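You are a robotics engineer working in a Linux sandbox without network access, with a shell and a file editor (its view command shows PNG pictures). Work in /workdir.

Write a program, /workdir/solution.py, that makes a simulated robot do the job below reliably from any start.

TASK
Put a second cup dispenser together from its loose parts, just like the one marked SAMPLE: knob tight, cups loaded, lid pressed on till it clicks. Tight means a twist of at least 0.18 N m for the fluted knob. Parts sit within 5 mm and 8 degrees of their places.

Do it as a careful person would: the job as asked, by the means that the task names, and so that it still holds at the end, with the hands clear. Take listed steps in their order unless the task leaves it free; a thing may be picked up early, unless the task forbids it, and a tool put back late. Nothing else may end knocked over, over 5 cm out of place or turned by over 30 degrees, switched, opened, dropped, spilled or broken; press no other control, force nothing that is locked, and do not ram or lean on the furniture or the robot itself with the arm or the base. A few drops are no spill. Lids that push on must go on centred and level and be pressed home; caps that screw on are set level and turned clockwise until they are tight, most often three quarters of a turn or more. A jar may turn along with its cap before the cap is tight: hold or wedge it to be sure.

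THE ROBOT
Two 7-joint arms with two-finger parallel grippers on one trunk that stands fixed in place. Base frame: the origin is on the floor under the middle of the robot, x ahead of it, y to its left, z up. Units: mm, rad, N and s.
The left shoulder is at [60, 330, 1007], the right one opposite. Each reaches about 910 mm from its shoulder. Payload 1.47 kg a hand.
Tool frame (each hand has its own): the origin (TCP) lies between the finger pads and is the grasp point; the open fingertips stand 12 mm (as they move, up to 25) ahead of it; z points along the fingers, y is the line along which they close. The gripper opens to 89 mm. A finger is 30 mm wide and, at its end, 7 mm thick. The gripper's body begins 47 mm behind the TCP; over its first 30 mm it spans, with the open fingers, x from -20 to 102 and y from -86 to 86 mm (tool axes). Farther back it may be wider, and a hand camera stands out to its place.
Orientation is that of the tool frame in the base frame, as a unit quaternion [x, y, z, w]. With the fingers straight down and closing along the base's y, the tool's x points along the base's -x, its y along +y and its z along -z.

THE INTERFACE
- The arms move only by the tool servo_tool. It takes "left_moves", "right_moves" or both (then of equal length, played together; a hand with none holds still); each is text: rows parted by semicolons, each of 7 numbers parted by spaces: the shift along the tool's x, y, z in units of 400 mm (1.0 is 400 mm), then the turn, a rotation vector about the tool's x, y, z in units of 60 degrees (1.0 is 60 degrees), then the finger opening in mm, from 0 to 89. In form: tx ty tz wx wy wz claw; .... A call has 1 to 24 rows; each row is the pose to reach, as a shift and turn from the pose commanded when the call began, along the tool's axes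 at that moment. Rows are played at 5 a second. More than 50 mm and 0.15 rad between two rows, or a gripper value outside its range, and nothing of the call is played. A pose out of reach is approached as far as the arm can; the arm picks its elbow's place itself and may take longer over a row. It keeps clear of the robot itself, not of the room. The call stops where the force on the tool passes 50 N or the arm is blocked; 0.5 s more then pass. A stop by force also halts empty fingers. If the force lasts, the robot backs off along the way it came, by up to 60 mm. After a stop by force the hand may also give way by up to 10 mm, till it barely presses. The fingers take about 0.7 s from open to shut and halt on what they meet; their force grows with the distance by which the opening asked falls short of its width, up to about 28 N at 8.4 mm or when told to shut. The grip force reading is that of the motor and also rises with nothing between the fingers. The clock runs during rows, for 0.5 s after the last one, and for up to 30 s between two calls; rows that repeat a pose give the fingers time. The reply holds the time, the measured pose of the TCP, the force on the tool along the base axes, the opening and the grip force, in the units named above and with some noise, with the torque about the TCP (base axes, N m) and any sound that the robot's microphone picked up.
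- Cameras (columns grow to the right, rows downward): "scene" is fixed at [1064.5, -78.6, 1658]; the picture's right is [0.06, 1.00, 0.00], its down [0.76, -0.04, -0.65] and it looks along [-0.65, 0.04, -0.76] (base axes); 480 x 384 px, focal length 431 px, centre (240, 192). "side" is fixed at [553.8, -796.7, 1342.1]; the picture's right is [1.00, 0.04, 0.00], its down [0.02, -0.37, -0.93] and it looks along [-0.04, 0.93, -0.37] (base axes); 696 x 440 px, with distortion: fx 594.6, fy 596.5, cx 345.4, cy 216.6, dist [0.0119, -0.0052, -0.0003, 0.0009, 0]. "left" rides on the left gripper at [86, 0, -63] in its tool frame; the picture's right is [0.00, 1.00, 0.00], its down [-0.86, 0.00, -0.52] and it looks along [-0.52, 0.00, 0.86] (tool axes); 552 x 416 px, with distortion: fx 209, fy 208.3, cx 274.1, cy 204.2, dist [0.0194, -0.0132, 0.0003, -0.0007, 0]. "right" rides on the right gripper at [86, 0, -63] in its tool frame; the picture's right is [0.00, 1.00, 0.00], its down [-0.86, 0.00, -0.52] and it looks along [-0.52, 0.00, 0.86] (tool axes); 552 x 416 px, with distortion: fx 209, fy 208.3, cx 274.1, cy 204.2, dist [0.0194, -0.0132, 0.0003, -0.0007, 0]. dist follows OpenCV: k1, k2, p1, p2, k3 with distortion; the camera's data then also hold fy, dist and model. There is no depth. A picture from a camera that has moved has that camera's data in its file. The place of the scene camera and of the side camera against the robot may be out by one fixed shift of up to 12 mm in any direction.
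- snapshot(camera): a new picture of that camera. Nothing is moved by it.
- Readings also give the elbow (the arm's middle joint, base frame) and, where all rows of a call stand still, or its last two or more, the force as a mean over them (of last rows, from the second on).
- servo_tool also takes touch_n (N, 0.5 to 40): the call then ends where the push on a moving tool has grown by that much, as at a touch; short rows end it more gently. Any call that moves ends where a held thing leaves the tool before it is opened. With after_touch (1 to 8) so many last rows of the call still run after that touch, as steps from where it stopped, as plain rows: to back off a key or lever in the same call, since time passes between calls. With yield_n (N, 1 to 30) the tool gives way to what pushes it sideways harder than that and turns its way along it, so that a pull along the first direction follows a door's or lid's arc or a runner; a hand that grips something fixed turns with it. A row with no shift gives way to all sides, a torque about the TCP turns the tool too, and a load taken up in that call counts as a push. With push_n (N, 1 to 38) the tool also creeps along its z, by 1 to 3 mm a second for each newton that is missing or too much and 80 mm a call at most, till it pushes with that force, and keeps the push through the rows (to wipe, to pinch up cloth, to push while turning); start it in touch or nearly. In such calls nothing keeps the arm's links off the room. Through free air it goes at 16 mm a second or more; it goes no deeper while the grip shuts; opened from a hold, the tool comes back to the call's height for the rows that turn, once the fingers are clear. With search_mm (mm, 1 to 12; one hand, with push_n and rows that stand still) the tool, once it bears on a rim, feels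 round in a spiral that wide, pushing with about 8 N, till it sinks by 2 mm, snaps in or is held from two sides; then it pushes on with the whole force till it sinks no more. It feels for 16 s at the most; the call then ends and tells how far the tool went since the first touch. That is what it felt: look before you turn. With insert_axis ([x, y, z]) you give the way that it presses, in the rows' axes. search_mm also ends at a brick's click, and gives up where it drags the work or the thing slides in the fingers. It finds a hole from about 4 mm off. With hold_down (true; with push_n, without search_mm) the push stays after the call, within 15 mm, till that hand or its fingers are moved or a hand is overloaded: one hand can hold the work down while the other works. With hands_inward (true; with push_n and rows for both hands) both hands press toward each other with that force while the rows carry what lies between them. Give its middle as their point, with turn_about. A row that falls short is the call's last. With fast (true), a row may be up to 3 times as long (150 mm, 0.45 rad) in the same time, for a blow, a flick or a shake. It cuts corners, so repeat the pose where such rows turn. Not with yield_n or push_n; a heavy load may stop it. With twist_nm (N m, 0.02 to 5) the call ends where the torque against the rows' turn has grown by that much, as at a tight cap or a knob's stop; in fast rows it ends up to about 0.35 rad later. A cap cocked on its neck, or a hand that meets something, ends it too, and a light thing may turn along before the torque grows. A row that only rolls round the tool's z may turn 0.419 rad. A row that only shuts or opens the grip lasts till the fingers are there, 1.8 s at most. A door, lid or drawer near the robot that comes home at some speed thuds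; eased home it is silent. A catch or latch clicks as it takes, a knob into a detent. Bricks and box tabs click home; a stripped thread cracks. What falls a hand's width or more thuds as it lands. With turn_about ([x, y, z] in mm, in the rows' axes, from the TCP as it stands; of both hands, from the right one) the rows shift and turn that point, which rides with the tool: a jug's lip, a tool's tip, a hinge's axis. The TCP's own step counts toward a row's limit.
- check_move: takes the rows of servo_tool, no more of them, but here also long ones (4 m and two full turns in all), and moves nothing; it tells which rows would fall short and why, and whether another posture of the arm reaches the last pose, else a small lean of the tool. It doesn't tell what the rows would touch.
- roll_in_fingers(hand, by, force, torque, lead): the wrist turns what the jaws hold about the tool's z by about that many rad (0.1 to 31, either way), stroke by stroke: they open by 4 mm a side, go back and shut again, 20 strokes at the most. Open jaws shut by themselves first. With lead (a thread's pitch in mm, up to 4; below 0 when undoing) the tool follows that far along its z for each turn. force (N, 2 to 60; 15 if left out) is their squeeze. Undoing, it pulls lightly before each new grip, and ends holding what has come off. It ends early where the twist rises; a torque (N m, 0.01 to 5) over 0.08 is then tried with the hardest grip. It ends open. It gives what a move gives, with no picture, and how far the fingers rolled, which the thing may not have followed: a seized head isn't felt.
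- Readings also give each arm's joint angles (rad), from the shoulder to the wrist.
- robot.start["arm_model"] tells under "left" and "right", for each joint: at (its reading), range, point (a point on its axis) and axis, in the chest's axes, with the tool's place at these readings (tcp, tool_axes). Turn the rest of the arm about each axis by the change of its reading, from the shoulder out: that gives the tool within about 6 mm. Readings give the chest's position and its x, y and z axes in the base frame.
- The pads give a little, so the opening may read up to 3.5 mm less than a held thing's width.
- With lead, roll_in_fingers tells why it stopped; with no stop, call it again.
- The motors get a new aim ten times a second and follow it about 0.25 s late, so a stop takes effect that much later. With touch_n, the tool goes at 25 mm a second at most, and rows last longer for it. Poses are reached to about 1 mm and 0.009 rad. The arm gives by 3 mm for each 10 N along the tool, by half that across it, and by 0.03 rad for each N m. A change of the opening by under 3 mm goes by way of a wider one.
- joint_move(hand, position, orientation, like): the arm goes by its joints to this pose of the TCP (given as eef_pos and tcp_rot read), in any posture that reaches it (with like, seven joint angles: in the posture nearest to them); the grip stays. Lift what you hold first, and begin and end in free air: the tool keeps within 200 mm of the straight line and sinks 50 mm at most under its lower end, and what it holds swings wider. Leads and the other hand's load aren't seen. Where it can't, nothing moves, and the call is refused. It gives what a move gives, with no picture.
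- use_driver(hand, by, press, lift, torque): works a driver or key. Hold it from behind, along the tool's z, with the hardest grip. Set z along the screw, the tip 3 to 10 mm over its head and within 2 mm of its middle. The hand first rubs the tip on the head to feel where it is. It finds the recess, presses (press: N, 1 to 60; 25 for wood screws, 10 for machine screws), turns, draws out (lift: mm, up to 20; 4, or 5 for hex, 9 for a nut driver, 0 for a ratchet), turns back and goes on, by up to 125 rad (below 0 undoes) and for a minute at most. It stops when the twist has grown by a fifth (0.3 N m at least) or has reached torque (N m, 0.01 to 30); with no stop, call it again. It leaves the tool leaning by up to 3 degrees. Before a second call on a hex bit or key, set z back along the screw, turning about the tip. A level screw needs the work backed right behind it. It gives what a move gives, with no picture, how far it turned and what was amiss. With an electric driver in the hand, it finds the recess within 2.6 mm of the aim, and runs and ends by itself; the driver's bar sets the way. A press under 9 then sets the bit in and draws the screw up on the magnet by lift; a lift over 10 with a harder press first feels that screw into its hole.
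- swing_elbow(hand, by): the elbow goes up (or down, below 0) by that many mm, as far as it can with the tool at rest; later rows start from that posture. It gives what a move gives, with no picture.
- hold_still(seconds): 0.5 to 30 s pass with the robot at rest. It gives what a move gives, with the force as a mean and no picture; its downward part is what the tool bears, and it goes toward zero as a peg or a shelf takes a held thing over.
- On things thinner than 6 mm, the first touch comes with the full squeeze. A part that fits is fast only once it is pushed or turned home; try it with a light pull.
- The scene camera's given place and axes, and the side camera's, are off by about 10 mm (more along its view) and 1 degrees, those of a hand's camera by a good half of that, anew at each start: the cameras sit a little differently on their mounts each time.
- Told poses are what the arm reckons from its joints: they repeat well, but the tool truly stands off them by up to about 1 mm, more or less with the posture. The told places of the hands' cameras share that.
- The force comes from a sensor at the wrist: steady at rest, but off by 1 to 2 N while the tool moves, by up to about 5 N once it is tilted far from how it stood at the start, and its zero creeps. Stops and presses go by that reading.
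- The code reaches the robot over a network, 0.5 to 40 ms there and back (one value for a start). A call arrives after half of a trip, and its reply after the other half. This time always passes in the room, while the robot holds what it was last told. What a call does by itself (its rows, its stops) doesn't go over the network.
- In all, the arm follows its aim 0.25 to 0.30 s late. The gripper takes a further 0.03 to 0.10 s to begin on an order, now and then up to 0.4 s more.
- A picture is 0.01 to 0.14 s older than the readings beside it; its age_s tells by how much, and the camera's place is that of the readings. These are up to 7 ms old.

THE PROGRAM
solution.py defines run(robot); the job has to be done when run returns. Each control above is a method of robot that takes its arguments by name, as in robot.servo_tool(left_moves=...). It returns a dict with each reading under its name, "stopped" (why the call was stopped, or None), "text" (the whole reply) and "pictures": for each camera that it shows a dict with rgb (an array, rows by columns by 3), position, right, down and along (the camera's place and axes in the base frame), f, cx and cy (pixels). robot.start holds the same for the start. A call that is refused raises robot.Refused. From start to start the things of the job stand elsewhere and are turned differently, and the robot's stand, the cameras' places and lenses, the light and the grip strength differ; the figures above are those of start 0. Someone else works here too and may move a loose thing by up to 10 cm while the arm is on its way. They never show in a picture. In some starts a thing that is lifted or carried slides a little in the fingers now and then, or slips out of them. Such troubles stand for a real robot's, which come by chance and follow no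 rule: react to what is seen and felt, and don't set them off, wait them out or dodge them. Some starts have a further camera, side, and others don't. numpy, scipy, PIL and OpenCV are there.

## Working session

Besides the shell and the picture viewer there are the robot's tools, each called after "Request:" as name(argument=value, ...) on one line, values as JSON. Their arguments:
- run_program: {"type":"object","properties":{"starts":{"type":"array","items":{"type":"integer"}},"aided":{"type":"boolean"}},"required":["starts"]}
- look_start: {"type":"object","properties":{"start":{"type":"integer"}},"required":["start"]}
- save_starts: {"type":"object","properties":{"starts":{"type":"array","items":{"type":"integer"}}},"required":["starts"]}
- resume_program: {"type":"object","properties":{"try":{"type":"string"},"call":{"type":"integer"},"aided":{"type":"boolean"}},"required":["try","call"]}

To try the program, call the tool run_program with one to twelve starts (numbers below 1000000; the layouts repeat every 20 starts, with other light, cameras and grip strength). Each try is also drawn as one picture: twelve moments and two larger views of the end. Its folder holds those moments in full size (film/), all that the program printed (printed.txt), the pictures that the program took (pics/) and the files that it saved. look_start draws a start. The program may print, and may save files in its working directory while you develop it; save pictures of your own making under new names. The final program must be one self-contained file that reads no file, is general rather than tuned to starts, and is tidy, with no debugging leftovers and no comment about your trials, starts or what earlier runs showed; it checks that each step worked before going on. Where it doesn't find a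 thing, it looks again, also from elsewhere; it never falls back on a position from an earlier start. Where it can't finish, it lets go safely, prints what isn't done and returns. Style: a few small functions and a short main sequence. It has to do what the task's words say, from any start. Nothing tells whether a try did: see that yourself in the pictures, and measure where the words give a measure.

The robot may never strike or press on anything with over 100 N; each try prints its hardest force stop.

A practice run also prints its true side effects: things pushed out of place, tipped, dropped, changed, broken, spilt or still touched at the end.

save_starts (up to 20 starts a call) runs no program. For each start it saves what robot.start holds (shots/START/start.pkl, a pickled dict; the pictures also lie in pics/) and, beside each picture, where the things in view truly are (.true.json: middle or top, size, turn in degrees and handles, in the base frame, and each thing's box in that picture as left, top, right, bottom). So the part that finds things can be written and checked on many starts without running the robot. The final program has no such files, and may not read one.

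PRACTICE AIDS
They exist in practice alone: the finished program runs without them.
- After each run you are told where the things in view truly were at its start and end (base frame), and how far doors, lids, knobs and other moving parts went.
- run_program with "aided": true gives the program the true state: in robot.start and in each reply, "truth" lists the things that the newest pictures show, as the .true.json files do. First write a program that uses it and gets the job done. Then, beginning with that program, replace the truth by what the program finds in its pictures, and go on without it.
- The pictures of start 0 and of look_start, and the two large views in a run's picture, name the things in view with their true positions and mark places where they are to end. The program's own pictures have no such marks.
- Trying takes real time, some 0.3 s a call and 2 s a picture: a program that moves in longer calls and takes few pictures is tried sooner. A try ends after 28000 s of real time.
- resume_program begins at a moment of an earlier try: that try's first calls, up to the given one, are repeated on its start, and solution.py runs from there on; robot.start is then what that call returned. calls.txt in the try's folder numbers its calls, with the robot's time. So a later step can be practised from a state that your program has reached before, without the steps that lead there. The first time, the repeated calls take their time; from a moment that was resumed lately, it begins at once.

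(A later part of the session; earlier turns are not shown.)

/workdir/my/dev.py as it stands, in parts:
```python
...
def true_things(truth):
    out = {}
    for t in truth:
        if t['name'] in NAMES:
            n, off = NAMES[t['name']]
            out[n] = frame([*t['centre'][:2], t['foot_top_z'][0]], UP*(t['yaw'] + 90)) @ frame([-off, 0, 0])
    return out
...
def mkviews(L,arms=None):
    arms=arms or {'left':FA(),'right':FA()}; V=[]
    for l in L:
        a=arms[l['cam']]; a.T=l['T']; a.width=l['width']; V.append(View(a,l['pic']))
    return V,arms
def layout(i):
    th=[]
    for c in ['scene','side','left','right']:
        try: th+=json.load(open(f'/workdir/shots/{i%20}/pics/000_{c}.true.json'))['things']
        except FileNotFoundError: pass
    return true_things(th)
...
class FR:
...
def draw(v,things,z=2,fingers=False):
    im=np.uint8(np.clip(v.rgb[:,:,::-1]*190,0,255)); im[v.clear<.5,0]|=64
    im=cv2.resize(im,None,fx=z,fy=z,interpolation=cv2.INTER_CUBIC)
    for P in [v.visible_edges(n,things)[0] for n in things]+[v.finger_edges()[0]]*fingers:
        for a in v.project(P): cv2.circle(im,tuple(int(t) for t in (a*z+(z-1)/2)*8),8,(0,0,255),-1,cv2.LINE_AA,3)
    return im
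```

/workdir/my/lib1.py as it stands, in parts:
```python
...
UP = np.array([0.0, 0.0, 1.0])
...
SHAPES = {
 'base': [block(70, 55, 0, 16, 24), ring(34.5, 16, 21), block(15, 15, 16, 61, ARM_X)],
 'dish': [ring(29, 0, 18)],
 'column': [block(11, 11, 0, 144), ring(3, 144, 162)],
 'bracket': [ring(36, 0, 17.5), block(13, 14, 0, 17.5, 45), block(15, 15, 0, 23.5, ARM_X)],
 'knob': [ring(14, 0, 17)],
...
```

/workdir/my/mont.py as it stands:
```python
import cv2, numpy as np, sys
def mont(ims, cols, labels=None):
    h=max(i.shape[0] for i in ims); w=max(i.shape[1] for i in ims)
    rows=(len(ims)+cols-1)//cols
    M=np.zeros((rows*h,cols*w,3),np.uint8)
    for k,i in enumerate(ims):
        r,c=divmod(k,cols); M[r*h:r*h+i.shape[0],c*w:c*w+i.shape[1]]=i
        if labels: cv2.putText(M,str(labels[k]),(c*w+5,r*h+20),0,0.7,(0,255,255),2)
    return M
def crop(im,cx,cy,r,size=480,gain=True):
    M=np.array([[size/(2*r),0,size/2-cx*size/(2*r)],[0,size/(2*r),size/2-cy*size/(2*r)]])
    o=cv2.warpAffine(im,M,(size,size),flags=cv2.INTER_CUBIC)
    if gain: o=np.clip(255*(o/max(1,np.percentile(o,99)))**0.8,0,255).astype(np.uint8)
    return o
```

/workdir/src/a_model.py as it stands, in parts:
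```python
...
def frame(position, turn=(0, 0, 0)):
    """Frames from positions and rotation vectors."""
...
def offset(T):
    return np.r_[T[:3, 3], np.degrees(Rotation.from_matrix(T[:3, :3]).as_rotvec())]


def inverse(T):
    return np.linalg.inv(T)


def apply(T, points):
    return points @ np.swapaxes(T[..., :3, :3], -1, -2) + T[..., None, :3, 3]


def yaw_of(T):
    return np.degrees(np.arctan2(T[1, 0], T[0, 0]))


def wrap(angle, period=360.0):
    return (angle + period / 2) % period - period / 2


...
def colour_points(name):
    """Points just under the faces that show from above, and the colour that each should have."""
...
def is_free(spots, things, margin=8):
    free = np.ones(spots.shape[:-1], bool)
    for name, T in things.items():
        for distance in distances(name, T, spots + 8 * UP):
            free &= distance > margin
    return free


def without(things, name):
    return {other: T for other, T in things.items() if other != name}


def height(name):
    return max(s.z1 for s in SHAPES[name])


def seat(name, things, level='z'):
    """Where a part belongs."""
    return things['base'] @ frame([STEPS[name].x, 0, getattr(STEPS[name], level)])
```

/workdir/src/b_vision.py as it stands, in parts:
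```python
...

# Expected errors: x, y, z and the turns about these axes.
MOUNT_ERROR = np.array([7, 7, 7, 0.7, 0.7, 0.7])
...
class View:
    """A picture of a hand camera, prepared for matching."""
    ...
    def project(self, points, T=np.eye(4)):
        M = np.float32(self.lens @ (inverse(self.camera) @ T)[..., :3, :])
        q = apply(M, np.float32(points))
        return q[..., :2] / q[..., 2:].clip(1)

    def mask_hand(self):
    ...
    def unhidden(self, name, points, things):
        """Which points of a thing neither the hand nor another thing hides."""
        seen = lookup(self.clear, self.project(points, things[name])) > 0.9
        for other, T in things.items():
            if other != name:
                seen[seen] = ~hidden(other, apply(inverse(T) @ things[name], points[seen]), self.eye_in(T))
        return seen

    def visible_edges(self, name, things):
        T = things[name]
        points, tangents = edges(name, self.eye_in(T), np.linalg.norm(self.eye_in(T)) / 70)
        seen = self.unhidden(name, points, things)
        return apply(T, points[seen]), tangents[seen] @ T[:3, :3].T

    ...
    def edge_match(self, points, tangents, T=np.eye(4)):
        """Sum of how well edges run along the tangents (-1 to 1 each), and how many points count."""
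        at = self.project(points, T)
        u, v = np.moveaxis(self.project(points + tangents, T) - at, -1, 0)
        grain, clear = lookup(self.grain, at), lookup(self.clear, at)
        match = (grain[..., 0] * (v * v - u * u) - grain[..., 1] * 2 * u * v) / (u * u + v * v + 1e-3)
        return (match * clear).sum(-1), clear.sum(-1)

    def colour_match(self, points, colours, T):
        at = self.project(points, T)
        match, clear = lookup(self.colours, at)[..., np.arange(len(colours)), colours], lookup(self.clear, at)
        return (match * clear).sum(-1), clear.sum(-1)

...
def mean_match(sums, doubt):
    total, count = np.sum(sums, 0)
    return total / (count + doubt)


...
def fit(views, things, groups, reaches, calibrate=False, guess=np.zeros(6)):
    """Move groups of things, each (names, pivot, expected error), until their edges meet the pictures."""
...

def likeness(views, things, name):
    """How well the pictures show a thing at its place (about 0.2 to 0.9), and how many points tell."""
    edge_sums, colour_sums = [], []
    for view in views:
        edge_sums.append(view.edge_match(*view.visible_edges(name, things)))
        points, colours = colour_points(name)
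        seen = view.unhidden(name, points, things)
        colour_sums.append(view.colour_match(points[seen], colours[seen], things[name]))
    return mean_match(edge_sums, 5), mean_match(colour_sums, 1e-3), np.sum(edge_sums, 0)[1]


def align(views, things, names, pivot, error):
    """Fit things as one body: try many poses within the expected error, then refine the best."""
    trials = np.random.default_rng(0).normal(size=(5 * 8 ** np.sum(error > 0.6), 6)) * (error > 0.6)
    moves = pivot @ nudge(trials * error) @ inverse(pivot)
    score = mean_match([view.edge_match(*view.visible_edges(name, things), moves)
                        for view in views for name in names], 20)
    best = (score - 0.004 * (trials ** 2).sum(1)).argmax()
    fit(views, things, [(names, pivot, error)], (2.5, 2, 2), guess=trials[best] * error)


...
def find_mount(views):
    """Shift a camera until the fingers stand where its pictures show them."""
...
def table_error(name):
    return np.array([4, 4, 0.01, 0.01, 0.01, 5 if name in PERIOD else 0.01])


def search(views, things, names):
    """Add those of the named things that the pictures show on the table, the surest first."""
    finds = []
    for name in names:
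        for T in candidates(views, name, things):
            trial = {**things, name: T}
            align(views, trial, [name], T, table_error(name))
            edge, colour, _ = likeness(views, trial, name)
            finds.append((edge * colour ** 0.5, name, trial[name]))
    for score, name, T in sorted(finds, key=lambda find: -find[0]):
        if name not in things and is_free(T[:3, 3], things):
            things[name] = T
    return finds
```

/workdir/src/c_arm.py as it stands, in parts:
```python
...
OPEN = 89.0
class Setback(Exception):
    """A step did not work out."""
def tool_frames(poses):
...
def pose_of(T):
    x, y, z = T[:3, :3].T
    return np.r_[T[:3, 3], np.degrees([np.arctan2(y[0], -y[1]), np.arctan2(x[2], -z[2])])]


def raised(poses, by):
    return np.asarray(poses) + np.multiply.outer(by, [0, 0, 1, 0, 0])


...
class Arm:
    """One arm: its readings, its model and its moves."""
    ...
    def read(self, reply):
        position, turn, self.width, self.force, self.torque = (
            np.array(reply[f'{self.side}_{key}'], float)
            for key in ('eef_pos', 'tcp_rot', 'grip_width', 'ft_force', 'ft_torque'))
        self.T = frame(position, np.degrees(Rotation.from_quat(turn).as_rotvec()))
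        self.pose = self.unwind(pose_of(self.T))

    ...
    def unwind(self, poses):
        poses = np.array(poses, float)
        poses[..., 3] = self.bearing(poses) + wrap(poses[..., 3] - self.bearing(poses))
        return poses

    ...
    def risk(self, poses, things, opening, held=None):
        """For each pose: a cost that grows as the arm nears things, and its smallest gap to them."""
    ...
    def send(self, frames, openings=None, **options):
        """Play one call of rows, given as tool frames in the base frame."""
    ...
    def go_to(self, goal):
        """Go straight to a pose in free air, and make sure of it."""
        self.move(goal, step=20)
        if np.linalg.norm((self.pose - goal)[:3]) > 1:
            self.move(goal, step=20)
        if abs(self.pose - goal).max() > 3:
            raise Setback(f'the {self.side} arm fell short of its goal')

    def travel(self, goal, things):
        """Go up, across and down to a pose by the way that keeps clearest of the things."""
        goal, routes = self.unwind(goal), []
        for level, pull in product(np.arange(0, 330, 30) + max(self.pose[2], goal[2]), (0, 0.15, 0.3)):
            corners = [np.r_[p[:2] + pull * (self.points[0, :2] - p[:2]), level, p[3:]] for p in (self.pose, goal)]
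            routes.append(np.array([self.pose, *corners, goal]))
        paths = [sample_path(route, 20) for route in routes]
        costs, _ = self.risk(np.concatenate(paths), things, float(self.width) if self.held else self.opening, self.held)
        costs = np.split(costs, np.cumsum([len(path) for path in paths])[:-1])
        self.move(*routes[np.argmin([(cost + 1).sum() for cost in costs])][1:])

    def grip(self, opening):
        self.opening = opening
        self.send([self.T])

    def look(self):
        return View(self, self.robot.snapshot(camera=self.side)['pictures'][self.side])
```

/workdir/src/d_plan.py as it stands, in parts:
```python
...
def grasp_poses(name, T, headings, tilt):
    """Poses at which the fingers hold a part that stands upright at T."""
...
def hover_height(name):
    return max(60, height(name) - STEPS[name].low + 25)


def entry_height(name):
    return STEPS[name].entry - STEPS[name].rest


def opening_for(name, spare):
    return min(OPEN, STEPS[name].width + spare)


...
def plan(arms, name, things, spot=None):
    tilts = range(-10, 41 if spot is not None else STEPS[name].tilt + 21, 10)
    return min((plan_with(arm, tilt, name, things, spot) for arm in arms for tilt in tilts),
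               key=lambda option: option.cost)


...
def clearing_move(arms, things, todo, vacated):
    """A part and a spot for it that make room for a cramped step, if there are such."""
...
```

```bash
cd /workdir && cat > src/e_job.py <<'E'

# ---------------------------------------------------------------- the job

ATTEMPTS = 8
TIGHT = 0.25
IN_HAND = np.array([3, 0.01, 3, 0.01, 4, 0.01])
SEARCH_ORDER = (('base', 'sample'), ('bracket', 'tube', 'knob', 'cups'), ('collar', 'lid', 'dish', 'column'))
# Poses of the left hand; the right one mirrors them.
LOOKOUTS = np.array([(420, 190, 1250, -90, 30), (450, 150, 1250, 0, 30)])
PARKED = np.array([250, 400, 1270, 0, 0])


class Job:
    """The arms, where things stand, and what is left to do."""

    def __init__(self, robot):
        self.arms = [Arm(robot, 'left'), Arm(robot, 'right')]
        self.first_views = [View(arm, robot.start['pictures'][arm.side]) for arm in self.arms]
        self.things, self.todo, self.vacated, self.origin = {}, list(STEPS), [], None

    @property
    def assembly(self):
        return ['base'] + [name for name in STEPS if name not in self.todo]


def mirrored(pose, arm):
    return pose * [1, arm.sign, 1, arm.sign, 1]


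def park(arm, things):
    if abs(arm.pose - mirrored(PARKED, arm)).max() > 5:
        arm.travel(mirrored(PARKED, arm), things)


def look_around(job, shift):
    views = []
    for arm in job.arms:
        for pose in LOOKOUTS + shift:
            arm.travel(mirrored(pose, arm), job.things, OPEN)
            views.append(arm.look())
        park(arm, job.things)
    return views


def confirm(views, things, names, threshold):
    """Refine the place of a thing, with those that it carries. Tell whether it shows there."""
    trial = dict(things)
    align(views, trial, names, things[names[0]], table_error(names[0]))
    shown = likeness(views, trial, names) > threshold
    if shown:
        things.update(trial)
    return shown


def survey(job, attempt):
    """Look over the table, from other places each time, and find what is not where it was."""
    views, things = look_around(job, [(0, -50, 30)[attempt % 3], (0, 70, -60)[attempt % 3], 0, 0, 0]), job.things
    calibrate = bool(job.first_views)
    views, job.first_views = views + job.first_views, []
    for arm in job.arms * calibrate:
        find_mount([view for view in views if view.arm is arm])
    for names in [job.assembly] + [[name] for name in job.todo]:
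        if names[0] in things and not confirm(views, things, names, FAR_MATCH):
            for name in names:
                del things[name]
    for names in SEARCH_ORDER:
        search(views, things, [name for name in names if name not in things])
        if 'base' not in things:
            raise Setback('the base is not to be seen')
        things.update({name: seat(name, things) for name in job.assembly[1:]})
        if calibrate:
            fit(views, things, [([name], things[name], table_error(name)) for name in without(things, 'sample')],
                (3, 2, 2), calibrate)
    name = job.todo[0]
    if name not in things and likeness(views, {**things, name: seat(name, things)}, [name]) > FAR_MATCH / 2:
        things[name] = seat(name, things)
    for name in SHAPES:
        if name not in things:
            raise Setback(f'the {name} is not to be seen')


def take_hold(job, name, way):
    """Look at a part from close by and close the fingers on it."""
    arm, things = way.arm, job.things
    for other in job.arms:
        if other is not arm:
            park(other, things)
    arm.travel(raised(way.grasp, hover_height(name)), things, opening_for(name, 24))
    before = yaw_of(things[name])
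    if not confirm([arm.look()], things, [name], NEAR_MATCH):
        raise Setback(f'the {name} is not where it was')
    heading = way.grasp[3] + wrap(yaw_of(things[name]) - before)
    grasp = grasp_poses(name, things[name], [heading], way.grasp[4])[0]
    arm.go_to(raised(grasp, max(25, height(name) - STEPS[name].low + 8)))
    if arm.move(grasp, step=5, touch_n=6):
        raise Setback(f'the hand met something on its way to the {name}')
    arm.go_to(grasp)
    arm.grip(0)
    if abs(arm.width - STEPS[name].width) > 4:
        raise Setback(f'the fingers did not get hold of the {name}')
    return inverse(tool_frames(grasp)) @ things[name]


def pick_up(job, name, way):
    way.arm.held = name, take_hold(job, name, way)
    job.origin = job.things.pop(name)
    way.arm.move(raised(way.arm.pose, hover_height(name)), step=20)


def check_grip(arm, view, things):
    """See how the part now sits in the fingers. Return all things' places, with the part's."""
    name, in_tool = arm.held
    scene = {**things, name: view.tool @ in_tool}
    align([view], scene, [name], view.tool, IN_HAND)
    arm.held = name, inverse(view.tool) @ scene[name]
    return scene


def holding_pose(arm, target, heading):
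    """The pose near this heading that sets the held part upright on the target."""
    name, in_tool = arm.held
    yaw = heading + yaw_of(tool_frames([0, 0, 0, 0, arm.pose[4]]) @ in_tool)
    if name in PERIOD:
        yaw += wrap(yaw_of(target) - yaw, PERIOD[name])
    return arm.unwind(pose_of(frame(target[:3, 3], yaw * UP) @ inverse(in_tool)))


def viewpoint(arm, above, things):
    """A pose above and behind the seat, from which the camera sees past the held part."""
    back = np.array([np.cos(np.radians(above[3])), np.sin(np.radians(above[3])), 0, 0, 0])
    poses = np.array([raised(above, up) - by * back for by, up in product((45, 30, 15, 0), (15, 5))])
    return poses[(arm.risk(poses, things, float(arm.width), arm.held)[0] + 10 * np.arange(len(poses))).argmin()]


def aim(job, arm, name, heading):
    """Carry the part over its seat, measuring both. Return the pose at which it will rest there."""
    things, on, clear = job.things, STEPS[name].on, entry_height(name) + 12
    above = raised(holding_pose(arm, seat(name, things, 'rest'), heading), clear)
    arm.travel(viewpoint(arm, above, things), things)
    view = arm.look()
    scene = check_grip(arm, view, things)
    if not confirm([view], scene, job.assembly, NEAR_MATCH / 2):
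        raise Setback('the base is not where it was')
    things.update(without(scene, name))
    fit([view], scene, [([on], scene[on], np.array([1.5, 1.5, 0.01, 0.01, 0.01, 1.5 if on in PERIOD else 0.01]))], (2, 1.5, 1.5))
    target = scene[on] @ inverse(things[on]) @ seat(name, things, 'rest')
    arm.go_to(raised(holding_pose(arm, target, heading), clear))
    check_grip(arm, arm.look(), things)
    return holding_pose(arm, target, heading)


def press(arm, force, **options):
    """Push straight down, then take the load off again. Return what was heard."""
    free = arm.force
    reply = arm.send([arm.T] * 8, push_n=force, insert_axis=list(-arm.T[2, :3]), **options)
    arm.send([arm.T @ frame((arm.force - free) @ arm.T[:3, :3] * [0.15, 0.15, 0.3])] * 2)
    return reply.get('heard') or ''


def lower(arm, pose):
    """Go down to a pose, and a little farther unless the part touches. Tell whether it got there."""
    arm.move(raised(pose, -5), step=4, touch_n=6)
    return arm.pose[2] < pose[2] + 2.5


def insert(arm, name, pose):
    arm.go_to(raised(pose, entry_height(name) + 5))
    if not lower(arm, pose):
        press(arm, 8, search_mm=4)
        if arm.pose[2] > pose[2] + 2.5 and not lower(arm, np.r_[arm.pose[:2], pose[2:]]):
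            raise Setback(f'the {name} does not go in')


def release(arm, name):
    arm.held = None
    arm.grip(opening_for(name, 14))
    arm.move(raised(arm.pose, hover_height(name)), step=20)


def set_down(job, arm, spot, heading):
    name = arm.held[0]
    arm.travel(raised(holding_pose(arm, spot, heading), hover_height(name)), job.things)
    check_grip(arm, arm.look(), job.things)
    pose = holding_pose(arm, spot, heading)
    arm.go_to(raised(pose, 15))
    lower(arm, pose)
    job.things[name] = arm.T @ arm.held[1]
    job.things[name] = frame(spot[:3, 3], yaw_of(job.things[name]) * UP)
    release(arm, name)


def tighten(arm, name):
    """Run the knob down its thread stroke by stroke, then turn it in small steps until it is tight."""
    axis, start, pitch = frame((arm.T @ arm.held[1])[:3, 3]), tool_frames(arm.pose), 1.0
    arm.held, turned = None, 0

    def at(angles, depth):
        return [axis @ frame(-UP * depth, -UP * angle) @ inverse(axis) @ start for angle in angles]

    for stroke in range(32):
        depth = min(6, pitch * stroke * STROKE / 360)
        arm.send(at([0] * 3, depth))
        free = arm.torque[2]
        if arm.send(at(np.linspace(0, STROKE, 12)[1:], depth), twist_nm=0.12)['stopped']:
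            break
        arm.grip(opening_for(name, 15))
        arm.send(at([*np.linspace(STROKE, 0, 6)[1:], 0], depth), fast=True)
        arm.grip(0)
    else:
        raise Setback('the knob does not take the thread')
    turned, highest = pose_of(start)[3] - arm.pose[3], 0
    for angle in wrap(turned) + np.arange(3, 50, 3):
        arm.send(at([angle] * 3, depth))
        twist = arm.torque[2] - free
        if twist > TIGHT or 0.21 < highest > twist + 0.02:
            return
        highest = max(highest, twist)
    if highest < 0.2:
        raise Setback('the knob is not tight')


def press_home(arm, name, pose):
    for force in (18, 24):
        if 'snap' in press(arm, force) or arm.pose[2] < pose[2] - 4:
            return
    raise Setback('the lid does not click')


def install(job, name):
    way = plan(job.arms, name, job.things)
    arm = way.arm
    pick_up(job, name, way)
    pose = aim(job, arm, name, way.place[3])
    insert(arm, name, pose)
    job.things[name] = seat(name, job.things)
    if name == 'knob':
        tighten(arm, name)
    if name == 'lid':
        press_home(arm, name, pose)
    release(arm, name)
    view = arm.look()
    if not confirm([view], job.things, job.assembly + [name], 0) or likeness([view], job.things, [name]) < 0.1:
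        raise Setback(f'the {name} does not show in its place')
    job.vacated.append(job.origin)


def make_room(job):
    move = clearing_move(job.arms, job.things, job.todo, job.vacated)
    if move:
        name, spot = move
        way = plan(job.arms, name, job.things, spot)
        pick_up(job, name, way)
        set_down(job, way.arm, spot, way.place[3])


def let_go(job):
    """Put back what a hand holds, and bring the hands clear."""
    for arm in job.arms:
        if arm.held:
            name = arm.held[0]
            arm.move(raised(arm.pose, entry_height(name) + 10), step=20)
            set_down(job, arm, job.origin, job.origin_heading)
        arm.grip(max(arm.opening, min(OPEN, arm.width + 14)))
        park(arm, job.things)


def run(robot):
    job = Job(robot)
    for attempt in range(ATTEMPTS + 1):
        try:
            if attempt:
                let_go(job)
            if job.todo and attempt < ATTEMPTS:
                survey(job, attempt)
                while job.todo:
                    make_room(job)
                    install(job, job.todo[0])
                    job.todo.pop(0)
                let_go(job)
            break
        except (Setback, robot.Refused) as setback:
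            print('Setback:', setback)
    print('Not done: ' + ', '.join(job.todo) if job.todo else 'The dispenser is assembled.')
E
python3 - <<'E'
s=open('/workdir/src/e_job.py').read()
s=s.replace("    job.origin = job.things.pop(name)\n","    job.origin = job.things.pop(name), way.grasp[3]\n")
s=s.replace("job.vacated.append(job.origin)","job.vacated.append(job.origin[0])").replace("job.origin, job.origin_heading","*job.origin")
open('/workdir/src/e_job.py','w').write(s)
s=open('/workdir/src/c_arm.py').read()
s=s.replace('''    def travel(self, goal, things):
        """Go up, across and down to a pose by the way that keeps clearest of the things."""
        goal, routes = self.unwind(goal), []
''','''    def travel(self, goal, things, opening=None):
        """Go up, across and down to a pose by the way that keeps clearest of the things."""
        goal, routes, self.opening = self.unwind(goal), [], opening or self.opening
''')
open('/workdir/src/c_arm.py','w').write(s)
s=open('/workdir/src/b_vision.py').read()
old=s[s.index("def likeness"):s.index("def align")]
new='''def likeness(views, things, names):
    """How well the pictures show the things at their places, by their edges and colours."""
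    edge_sums, colour_sums = [], []
    for view, name in product(views, names):
        edge_sums.append(view.edge_match(*view.visible_edges(name, things)))
        points, colours = colour_points(name)
        seen = view.unhidden(name, points, things)
        colour_sums.append(view.colour_match(points[seen], colours[seen], things[name]))
    return mean_match(edge_sums, 5) * np.sqrt(mean_match(colour_sums + [(1, 1)], 0))


'''
s=s.replace(old,new)
old=s[s.index("            edge, colour, _ = likeness"):]
new='''            finds.append((likeness(views, trial, [name]), name, trial[name]))
    for score, name, T in sorted(finds, key=lambda find: -find[0]):
        if score > FAR_MATCH and name not in things and is_free(T[:3, 3], things):
            things[name] = T
'''
s=s.replace(old,new)
s=s.replace("# Expected errors: x","# The least likeness at which a thing counts as seen, from the lookouts and from close by.\nFAR_MATCH, NEAR_MATCH = 0.17, 0.25\n# Expected errors: x")
open('/workdir/src/b_vision.py','w').write(s)
E
cat > my/t12.py <<'E'
# hover and in-hand fits on the logged start-14 pictures
exec(open('my/dev.py').read())
L=pickle.load(open('runs/005_start14/log.pkl','rb'))[:16]+pickle.load(open('runs/006_start14/log.pkl','rb'))
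V,arms=mkviews(L)
L0=pickle.load(open('runs/004_start14/log.pkl','rb'))
st=FR(14).start; S=[]
for side,a in arms.items():
    A=Arm(FR(14),side); a.T=A.T; a.width=A.width; v=View(a,st['pictures'][side]); S.append(v)
    find_mount([v]+[w for w,l in zip(V,L) if w.arm is a and 'hover' in l['tag']][:2])
th=layout(14); H=[v for v,l in zip(V,L) if 'hover' in l['tag']]
fit(S,th,[([n],th[n],table_error(n)) for n in th if n!='sample'],(3,2,2),True)
print([offset(a.mount) for a in arms.values()])
for k,(v,l) in enumerate(zip(V,L)):
    v.mask_hand()
    name,tag=l['tag'].split(); tr=true_things(l['truth']); tr={**layout(14),**tr}
    if tag in('hover','done'):
        t=dict(tr); align([v],t,[name],t[name],table_error(name))
        bad=[]
        for d in ([12,0],[0,15],[-20,10],[25,-25],[-40,-10],[0,-60]):
            u=dict(tr); u[name]=frame([*d,0])@u[name]; align([v],u,[name],u[name],table_error(name))
            bad.append((round(np.linalg.norm((u[name]-t[name])[:3,3])),round(float(likeness([v],u,[name])),2)))
        e=offset(inverse(tr[name])@t[name]); R=tool_frames(pose_of(v.tool)*[1,1,1,1,0])[:3,:3]
        print(l['tag'].ljust(14),l['cam'][0],((t[name]-tr[name])[:3,3]@R)[:2],e[5].round(1),'like %.2f'%likeness([v],t,[name]),bad)
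    else:
        p=pose_of(v.tool); tilt=round(p[4]/10)*10
        if name in('column','bracket'): yaw=p[3]+wrap(yaw_of(tr[name])-p[3]+45,90)-45; yaw=p[3]+round((yaw-p[3])/90)*90 if name=='column' else p[3]+180*round(wrap(yaw_of(tr[name])-p[3])/180)
        else: yaw=p[3]
        T=frame([0,0,0],UP*yaw); g=grasp_poses(name,T,[p[3]],tilt)[0]; H0=inverse(tool_frames(g))@T
        a=v.arm; a.held=name,H0
        sc=check_grip(a,v,without(tr,name))
        print(l['tag'].ljust(14),l['cam'][0],'slide',offset(a.held[1]@inverse(H0))[[0,2,4]],'foot',((sc[name]-v.tool@H0)[:3,3]@tool_frames(p*[1,1,1,1,0])[:3,:3])[[0,2]],'like %.2f'%likeness([v],sc,[name]))
E
python3 my/t12.py
```

```text
[array([-3.59,  7.24,  6.82, -0.39, -0.16,  0.15]), array([ 3.37,  0.85, -3.3 ,  0.31,  0.63,  0.08])]
dish hover     l [-0.59 -0.08] -0.0 like 0.52 [(14, 0.24), (9, 0.2), (14, 0.08), (36, -0.0), (44, -0.04), (62, 0.05)]
dish lifted    l slide [-0.46  0.64 -0.61] foot [-0.66  0.73] like 0.62
dish above     l slide [-0.18  0.35 -0.43] foot [-0.34  0.39] like 0.56
dish done      l [-0.35  0.13] -0.0 like 0.63 [(4, 0.21), (9, 0.12), (13, 0.05), (30, 0.03), (43, -0.03), (62, -0.03)]
column hover   l [-0.2  -0.23] -0.9 like 0.47 [(9, 0.19), (22, 0.17), (23, 0.22), (38, 0.1), (44, 0.08), (58, 0.01)]
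column lifted  l slide [-0.51 -3.05  0.3 ] foot [-0.33 -2.93] like 0.62
column above   l slide [ 0.16 -1.03 -0.32] foot [-0.75 -1.03] like 0.64
column done    l [ 0.13 -0.16] 0.3 like 0.60 [(2, 0.48), (22, 0.13), (22, 0.11), (33, 0.12), (40, 0.13), (64, -0.01)]
bracket hover  l [-0.3   0.51] 0.3 like 0.51 [(5, 0.24), (6, 0.2), (13, 0.09), (32, -0.01), (37, -0.0), (62, 0.03)]
bracket lifted l slide [ 0.03 -1.2  -0.01] foot [-0.18 -1.2 ] like 0.43
bracket above  l slide [ 0.17 -1.37  0.03] foot [-0.06 -1.35] like 0.39
bracket done   l [-2.12  0.29] -0.5 like 0.45 [(5, 0.12), (8, 0.09), (22, 0.08), (36, 0.03), (42, 0.01), (60, -0.0)]
knob hover     r [0.13 0.74] 0.0 like 0.52 [(6, 0.16), (16, -0.01), (24, -0.06), (33, 0.01), (42, 0.0), (59, -0.0)]
knob lifted    r slide [-0.4  -0.79 -0.31] foot [-0.55 -0.79] like 0.33
knob above     r slide [-0.45 -0.7  -0.18] foot [-0.54 -0.7 ] like 0.33
knob done      r [ 0.61 -0.1 ] 0.0 like 0.42 [(11, -0.01), (15, 0.0), (27, 0.01), (35, 0.02), (41, -0.01), (58, 0.0)]
collar hover   l [0.26 0.44] 0.0 like 0.35 [(5, 0.21), (9, 0.17), (16, 0.09), (31, 0.03), (43, -0.01), (59, 0.03)]
collar lifted  l slide [ 0.28 -0.62  0.06] foot [ 0.1  -0.68] like 0.28
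collar above   l slide [-5.81  0.21 -4.57] foot [-8.79  2.38] like 0.24
collar lifted  l slide [-0.73 -1.12  0.26] foot [-0.87 -0.82] like 0.27
collar above   l slide [-1.34 -2.28  2.44] foot [-0.23 -1.89] like 0.29
collar done    l [-0.33 -0.12] 0.0 like 0.35 [(8, 0.16), (7, 0.19), (18, 0.06), (29, 0.02), (38, -0.0), (62, 0.04)]
tube hover     r [-0.64  0.44] 0.0 like 0.55 [(0, 0.55), (10, 0.05), (18, 0.02), (33, -0.0), (39, -0.0), (55, 0.02)]
tube lifted    r slide [-0.16 -0.61 -0.85] foot [-1.49 -0.35] like 0.60
tube above     r slide [-0.23 -0.87 -0.39] foot [-1.13 -0.6 ] like 0.46
tube done      r [-1.06 -0.35] -0.0 like 0.47 [(6, 0.2), (8, 0.15), (15, -0.01), (35, -0.02), (44, -0.02), (56, 0.02)]
cups hover     r [-0.92  0.52] 0.0 like 0.38 [(6, 0.07), (15, 0.02), (23, -0.02), (41, 0.06), (42, -0.02), (61, 0.04)]
cups lifted    r slide [ 0.82 -0.84 -0.51] foot [-0.95 -1.08] like 0.52
cups above     r slide [-3.47  1.77 -4.58] foot [-13.24   3.44] like 0.34
cups done      r [-2.36 -1.01] 0.0 like 0.31 [(12, 0.17), (16, 0.04), (21, -0.06), (38, -0.04), (39, -0.04), (59, 0.0)]
lid hover      r [-0.51  0.3 ] 0.0 like 0.61 [(6, 0.18), (13, 0.1), (21, 0.12), (34, -0.03), (41, -0.03), (59, -0.02)]
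lid lifted     r slide [ 0.61 -0.2   0.61] foot [ 0.96 -0.47] like 0.28
lid above      r slide [0.99 0.87 0.02] foot [1.24 0.47] like 0.41
lid done       r [-0.85  0.42] -0.0 like 0.35 [(6, 0.1), (14, 0.1), (20, -0.02), (36, -0.04), (42, -0.03), (59, 0.01)]
```

```bash
cd /workdir && python3 - <<'E'
s=open('my/t12.py').read()
s=s.replace("for k,(v,l) in enumerate(zip(V,L)):","IM=[]\nfor k,(v,l) in enumerate(zip(V,L)):")
s=s.replace("    if tag in('hover','done'):\n","    if tag in('hover','done'):\n        if len(sys.argv)>1: continue\n")
s+="""        if tag=='above' or name in('cups','lid'): IM.append(draw(v,{name:sc[name]},3)[3*130:3*360,3*170:3*380]); print('     nominal like',likeness([v],{**sc,name:v.tool@H0},[name]))
cv2.imwrite('my/a.png',mont(IM,4))
"""
open('my/t12.py','w').write(s)
E
python3 my/t12.py 1
```

```text
[array([-3.59,  7.24,  6.82, -0.39, -0.16,  0.15]), array([ 3.37,  0.85, -3.3 ,  0.31,  0.63,  0.08])]
dish lifted    l slide [-0.46  0.64 -0.61] foot [-0.66  0.73] like 0.62
dish above     l slide [-0.18  0.35 -0.43] foot [-0.34  0.39] like 0.56
     nominal like 0.5410026172210886
column lifted  l slide [-0.51 -3.05  0.3 ] foot [-0.33 -2.93] like 0.62
column above   l slide [ 0.16 -1.03 -0.32] foot [-0.75 -1.03] like 0.64
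     nominal like 0.5366113781929016
bracket lifted l slide [ 0.03 -1.2  -0.01] foot [-0.18 -1.2 ] like 0.43
bracket above  l slide [ 0.17 -1.37  0.03] foot [-0.06 -1.35] like 0.39
     nominal like -0.008300720657061491
knob lifted    r slide [-0.4  -0.79 -0.31] foot [-0.55 -0.79] like 0.33
knob above     r slide [-0.45 -0.7  -0.18] foot [-0.54 -0.7 ] like 0.33
     nominal like 0.09892469644546509
collar lifted  l slide [ 0.28 -0.62  0.06] foot [ 0.1  -0.68] like 0.28
collar above   l slide [-5.81  0.21 -4.57] foot [-8.79  2.38] like 0.24
     nominal like 0.08602280412163157
collar lifted  l slide [-0.73 -1.12  0.26] foot [-0.87 -0.82] like 0.27
collar above   l slide [-1.34 -2.28  2.44] foot [-0.23 -1.89] like 0.29
     nominal like 0.10524728863285061
tube lifted    r slide [-0.16 -0.61 -0.85] foot [-1.49 -0.35] like 0.60
tube above     r slide [-0.23 -0.87 -0.39] foot [-1.13 -0.6 ] like 0.46
     nominal like 0.22198595106601715
cups lifted    r slide [ 0.82 -0.84 -0.51] foot [-0.95 -1.08] like 0.52
     nominal like 0.42422357201576233
cups above     r slide [-3.47  1.77 -4.58] foot [-13.24   3.44] like 0.34
     nominal like 0.2256038337945938
lid lifted     r slide [ 0.61 -0.2   0.61] foot [ 0.96 -0.47] like 0.28
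     nominal like 0.2287028282880783
lid above      r slide [0.99 0.87 0.02] foot [1.24 0.47] like 0.41
     nominal like 0.16229994595050812
```

View /workdir/my/a.png

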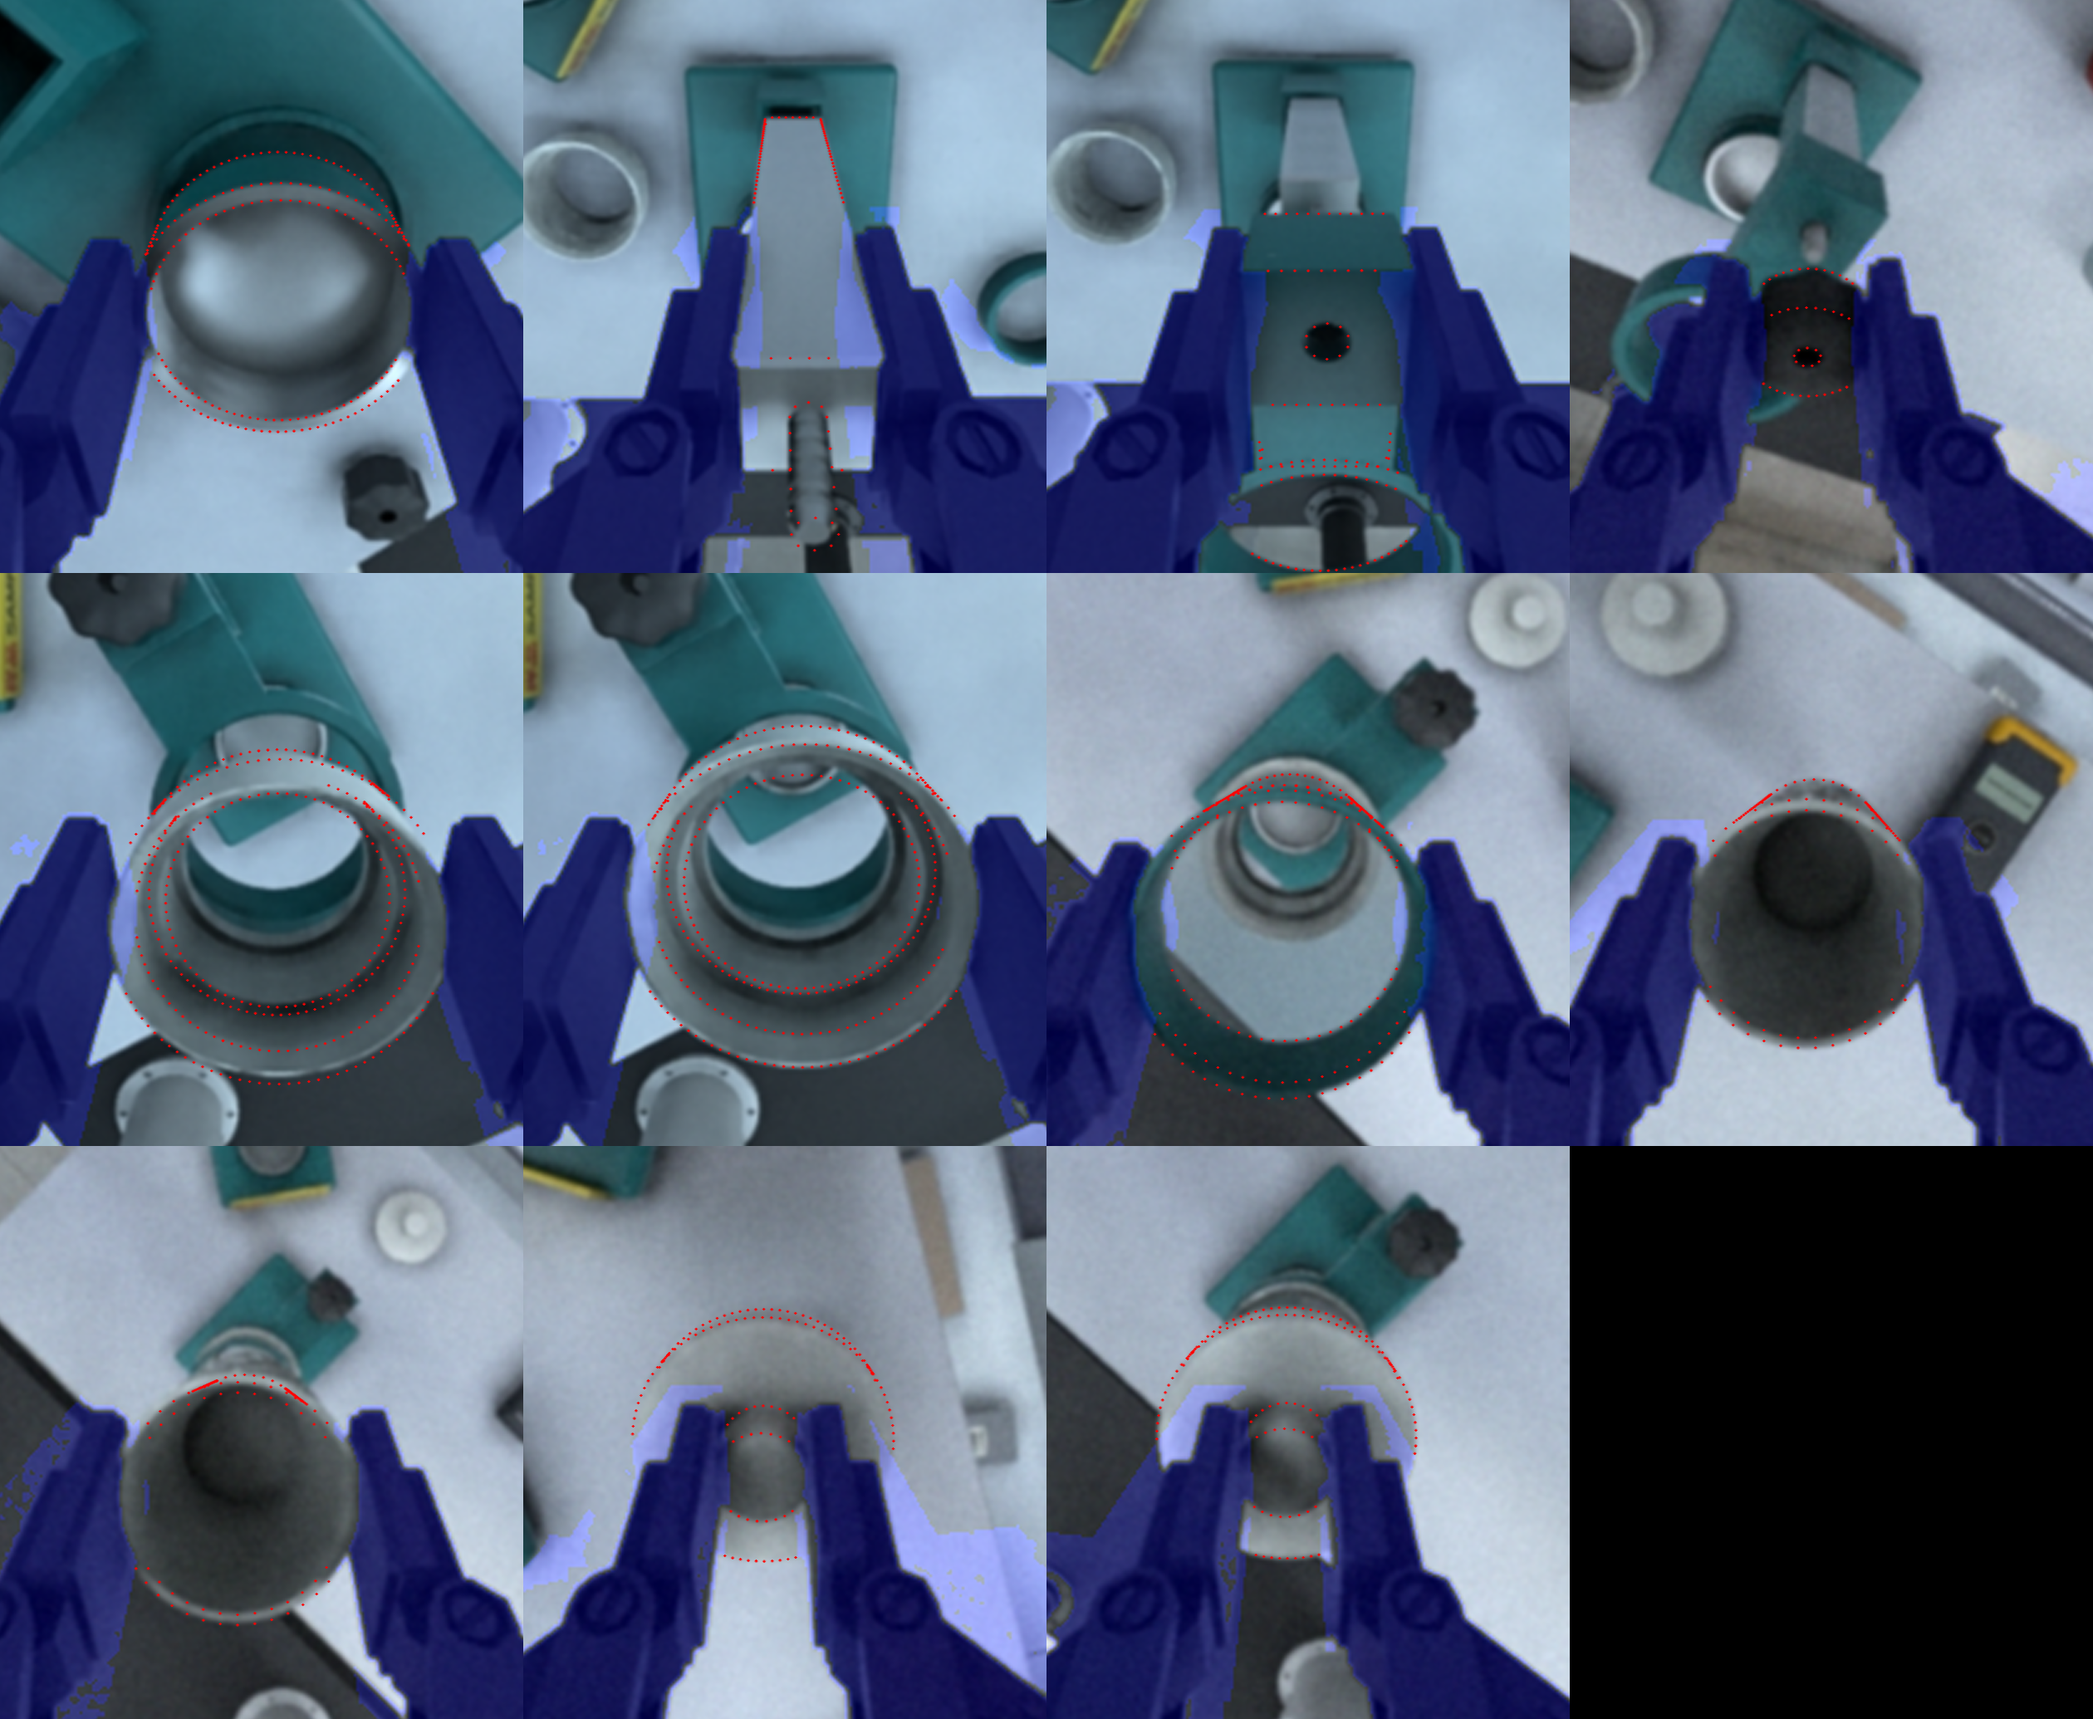

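```bash
cd /workdir && cat > my/t14.py <<'E'
src=open('my/t12.py').read()
exec(src[:src.index("IM=[]")])
name=sys.argv[1]; IM=[]; maps=[]
rs=np.arange(12,36.1,0.25); zs=np.arange(*({'collar':(-3,40),'cups':(60,140),'lid':(-3,33),'tube':(-3,80),'dish':(-3,22),'knob':(-3,22)}[name]),0.5)
for k,(v,l) in enumerate(zip(V,L)):
    n,tag=l['tag'].split()
    if n!=name or (name=='collar' and k==18): continue
    v.mask_hand(); tr={**layout(14),**true_things(l['truth'])}
    p=pose_of(v.tool)
    if tag in('hover','done'):
        t=dict(tr); align([v],t,[name],t[name],table_error(name)); T=frame(t[name][:3,3],UP*p[3])
    else:
        T=frame([0,0,0],UP*p[3]); g=grasp_poses(name,T,[p[3]],round(p[4]/10)*10)[0]; T=v.tool@inverse(tool_frames(g))@T
    # radial profile along the far inner side and near side
    im=cv2.resize(np.uint8(np.clip(v.rgb[:,:,::-1]**0.7*230,0,255)),None,fx=5,fy=5,interpolation=cv2.INTER_CUBIC)
    c=v.project(np.array([[0,0,height(name)-10.]]),T)[0]
    for a in v.project(v.visible_edges(name,{name:T})[0]): cv2.circle(im,tuple(int(t) for t in (a*5+2)*8),8,(0,0,255),-1,cv2.LINE_AA,3)
    R=420 if tag in('lifted','above') else 280
    IM.append(crop(im,c[0]*5,c[1]*5,R,600,False))
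    M=np.zeros((len(zs),len(rs)))
    for i,z in enumerate(zs):
        t=np.radians(np.arange(70,291,4.)); P=np.stack([np.outer(rs,np.cos(t)),np.outer(rs,np.sin(t)),np.full((len(rs),len(t)),z)],-1)
        tg=np.c_[-np.sin(t),np.cos(t),0*t]
        s,cn=v.edge_match(apply(T,P),tg@T[:3,:3].T); M[i]=s/(cn+3)
    maps.append(M)
maps.append(np.mean(maps,0)*1.3)
mm=[cv2.resize(np.uint8(np.clip(M[::-1]*300,0,255)),(600,600),interpolation=cv2.INTER_NEAREST)[...,None].repeat(3,2) for M in maps]
for m in mm:
    for r in range(15,36,5): x=int((r-rs[0]+.125)/(len(rs)*.25)*600); cv2.line(m,(x,0),(x,600),(0,160,0),1); cv2.putText(m,str(r),(x,590),0,.6,(0,255,255),1)
    for z in range(0,140,10): y=int(600-(z-zs[0]+.25)/(len(zs)*.5)*600); cv2.line(m,(0,y),(600,y),(0,160,0),1); cv2.putText(m,str(z),(0,y),0,.6,(0,255,255),1)
cv2.imwrite('my/a.png',mont(IM+mm[-1:],3))
E
python3 my/t14.py collar
```

```text
[array([-3.59,  7.24,  6.82, -0.39, -0.16,  0.15]), array([ 3.37,  0.85, -3.3 ,  0.31,  0.63,  0.08])]
```

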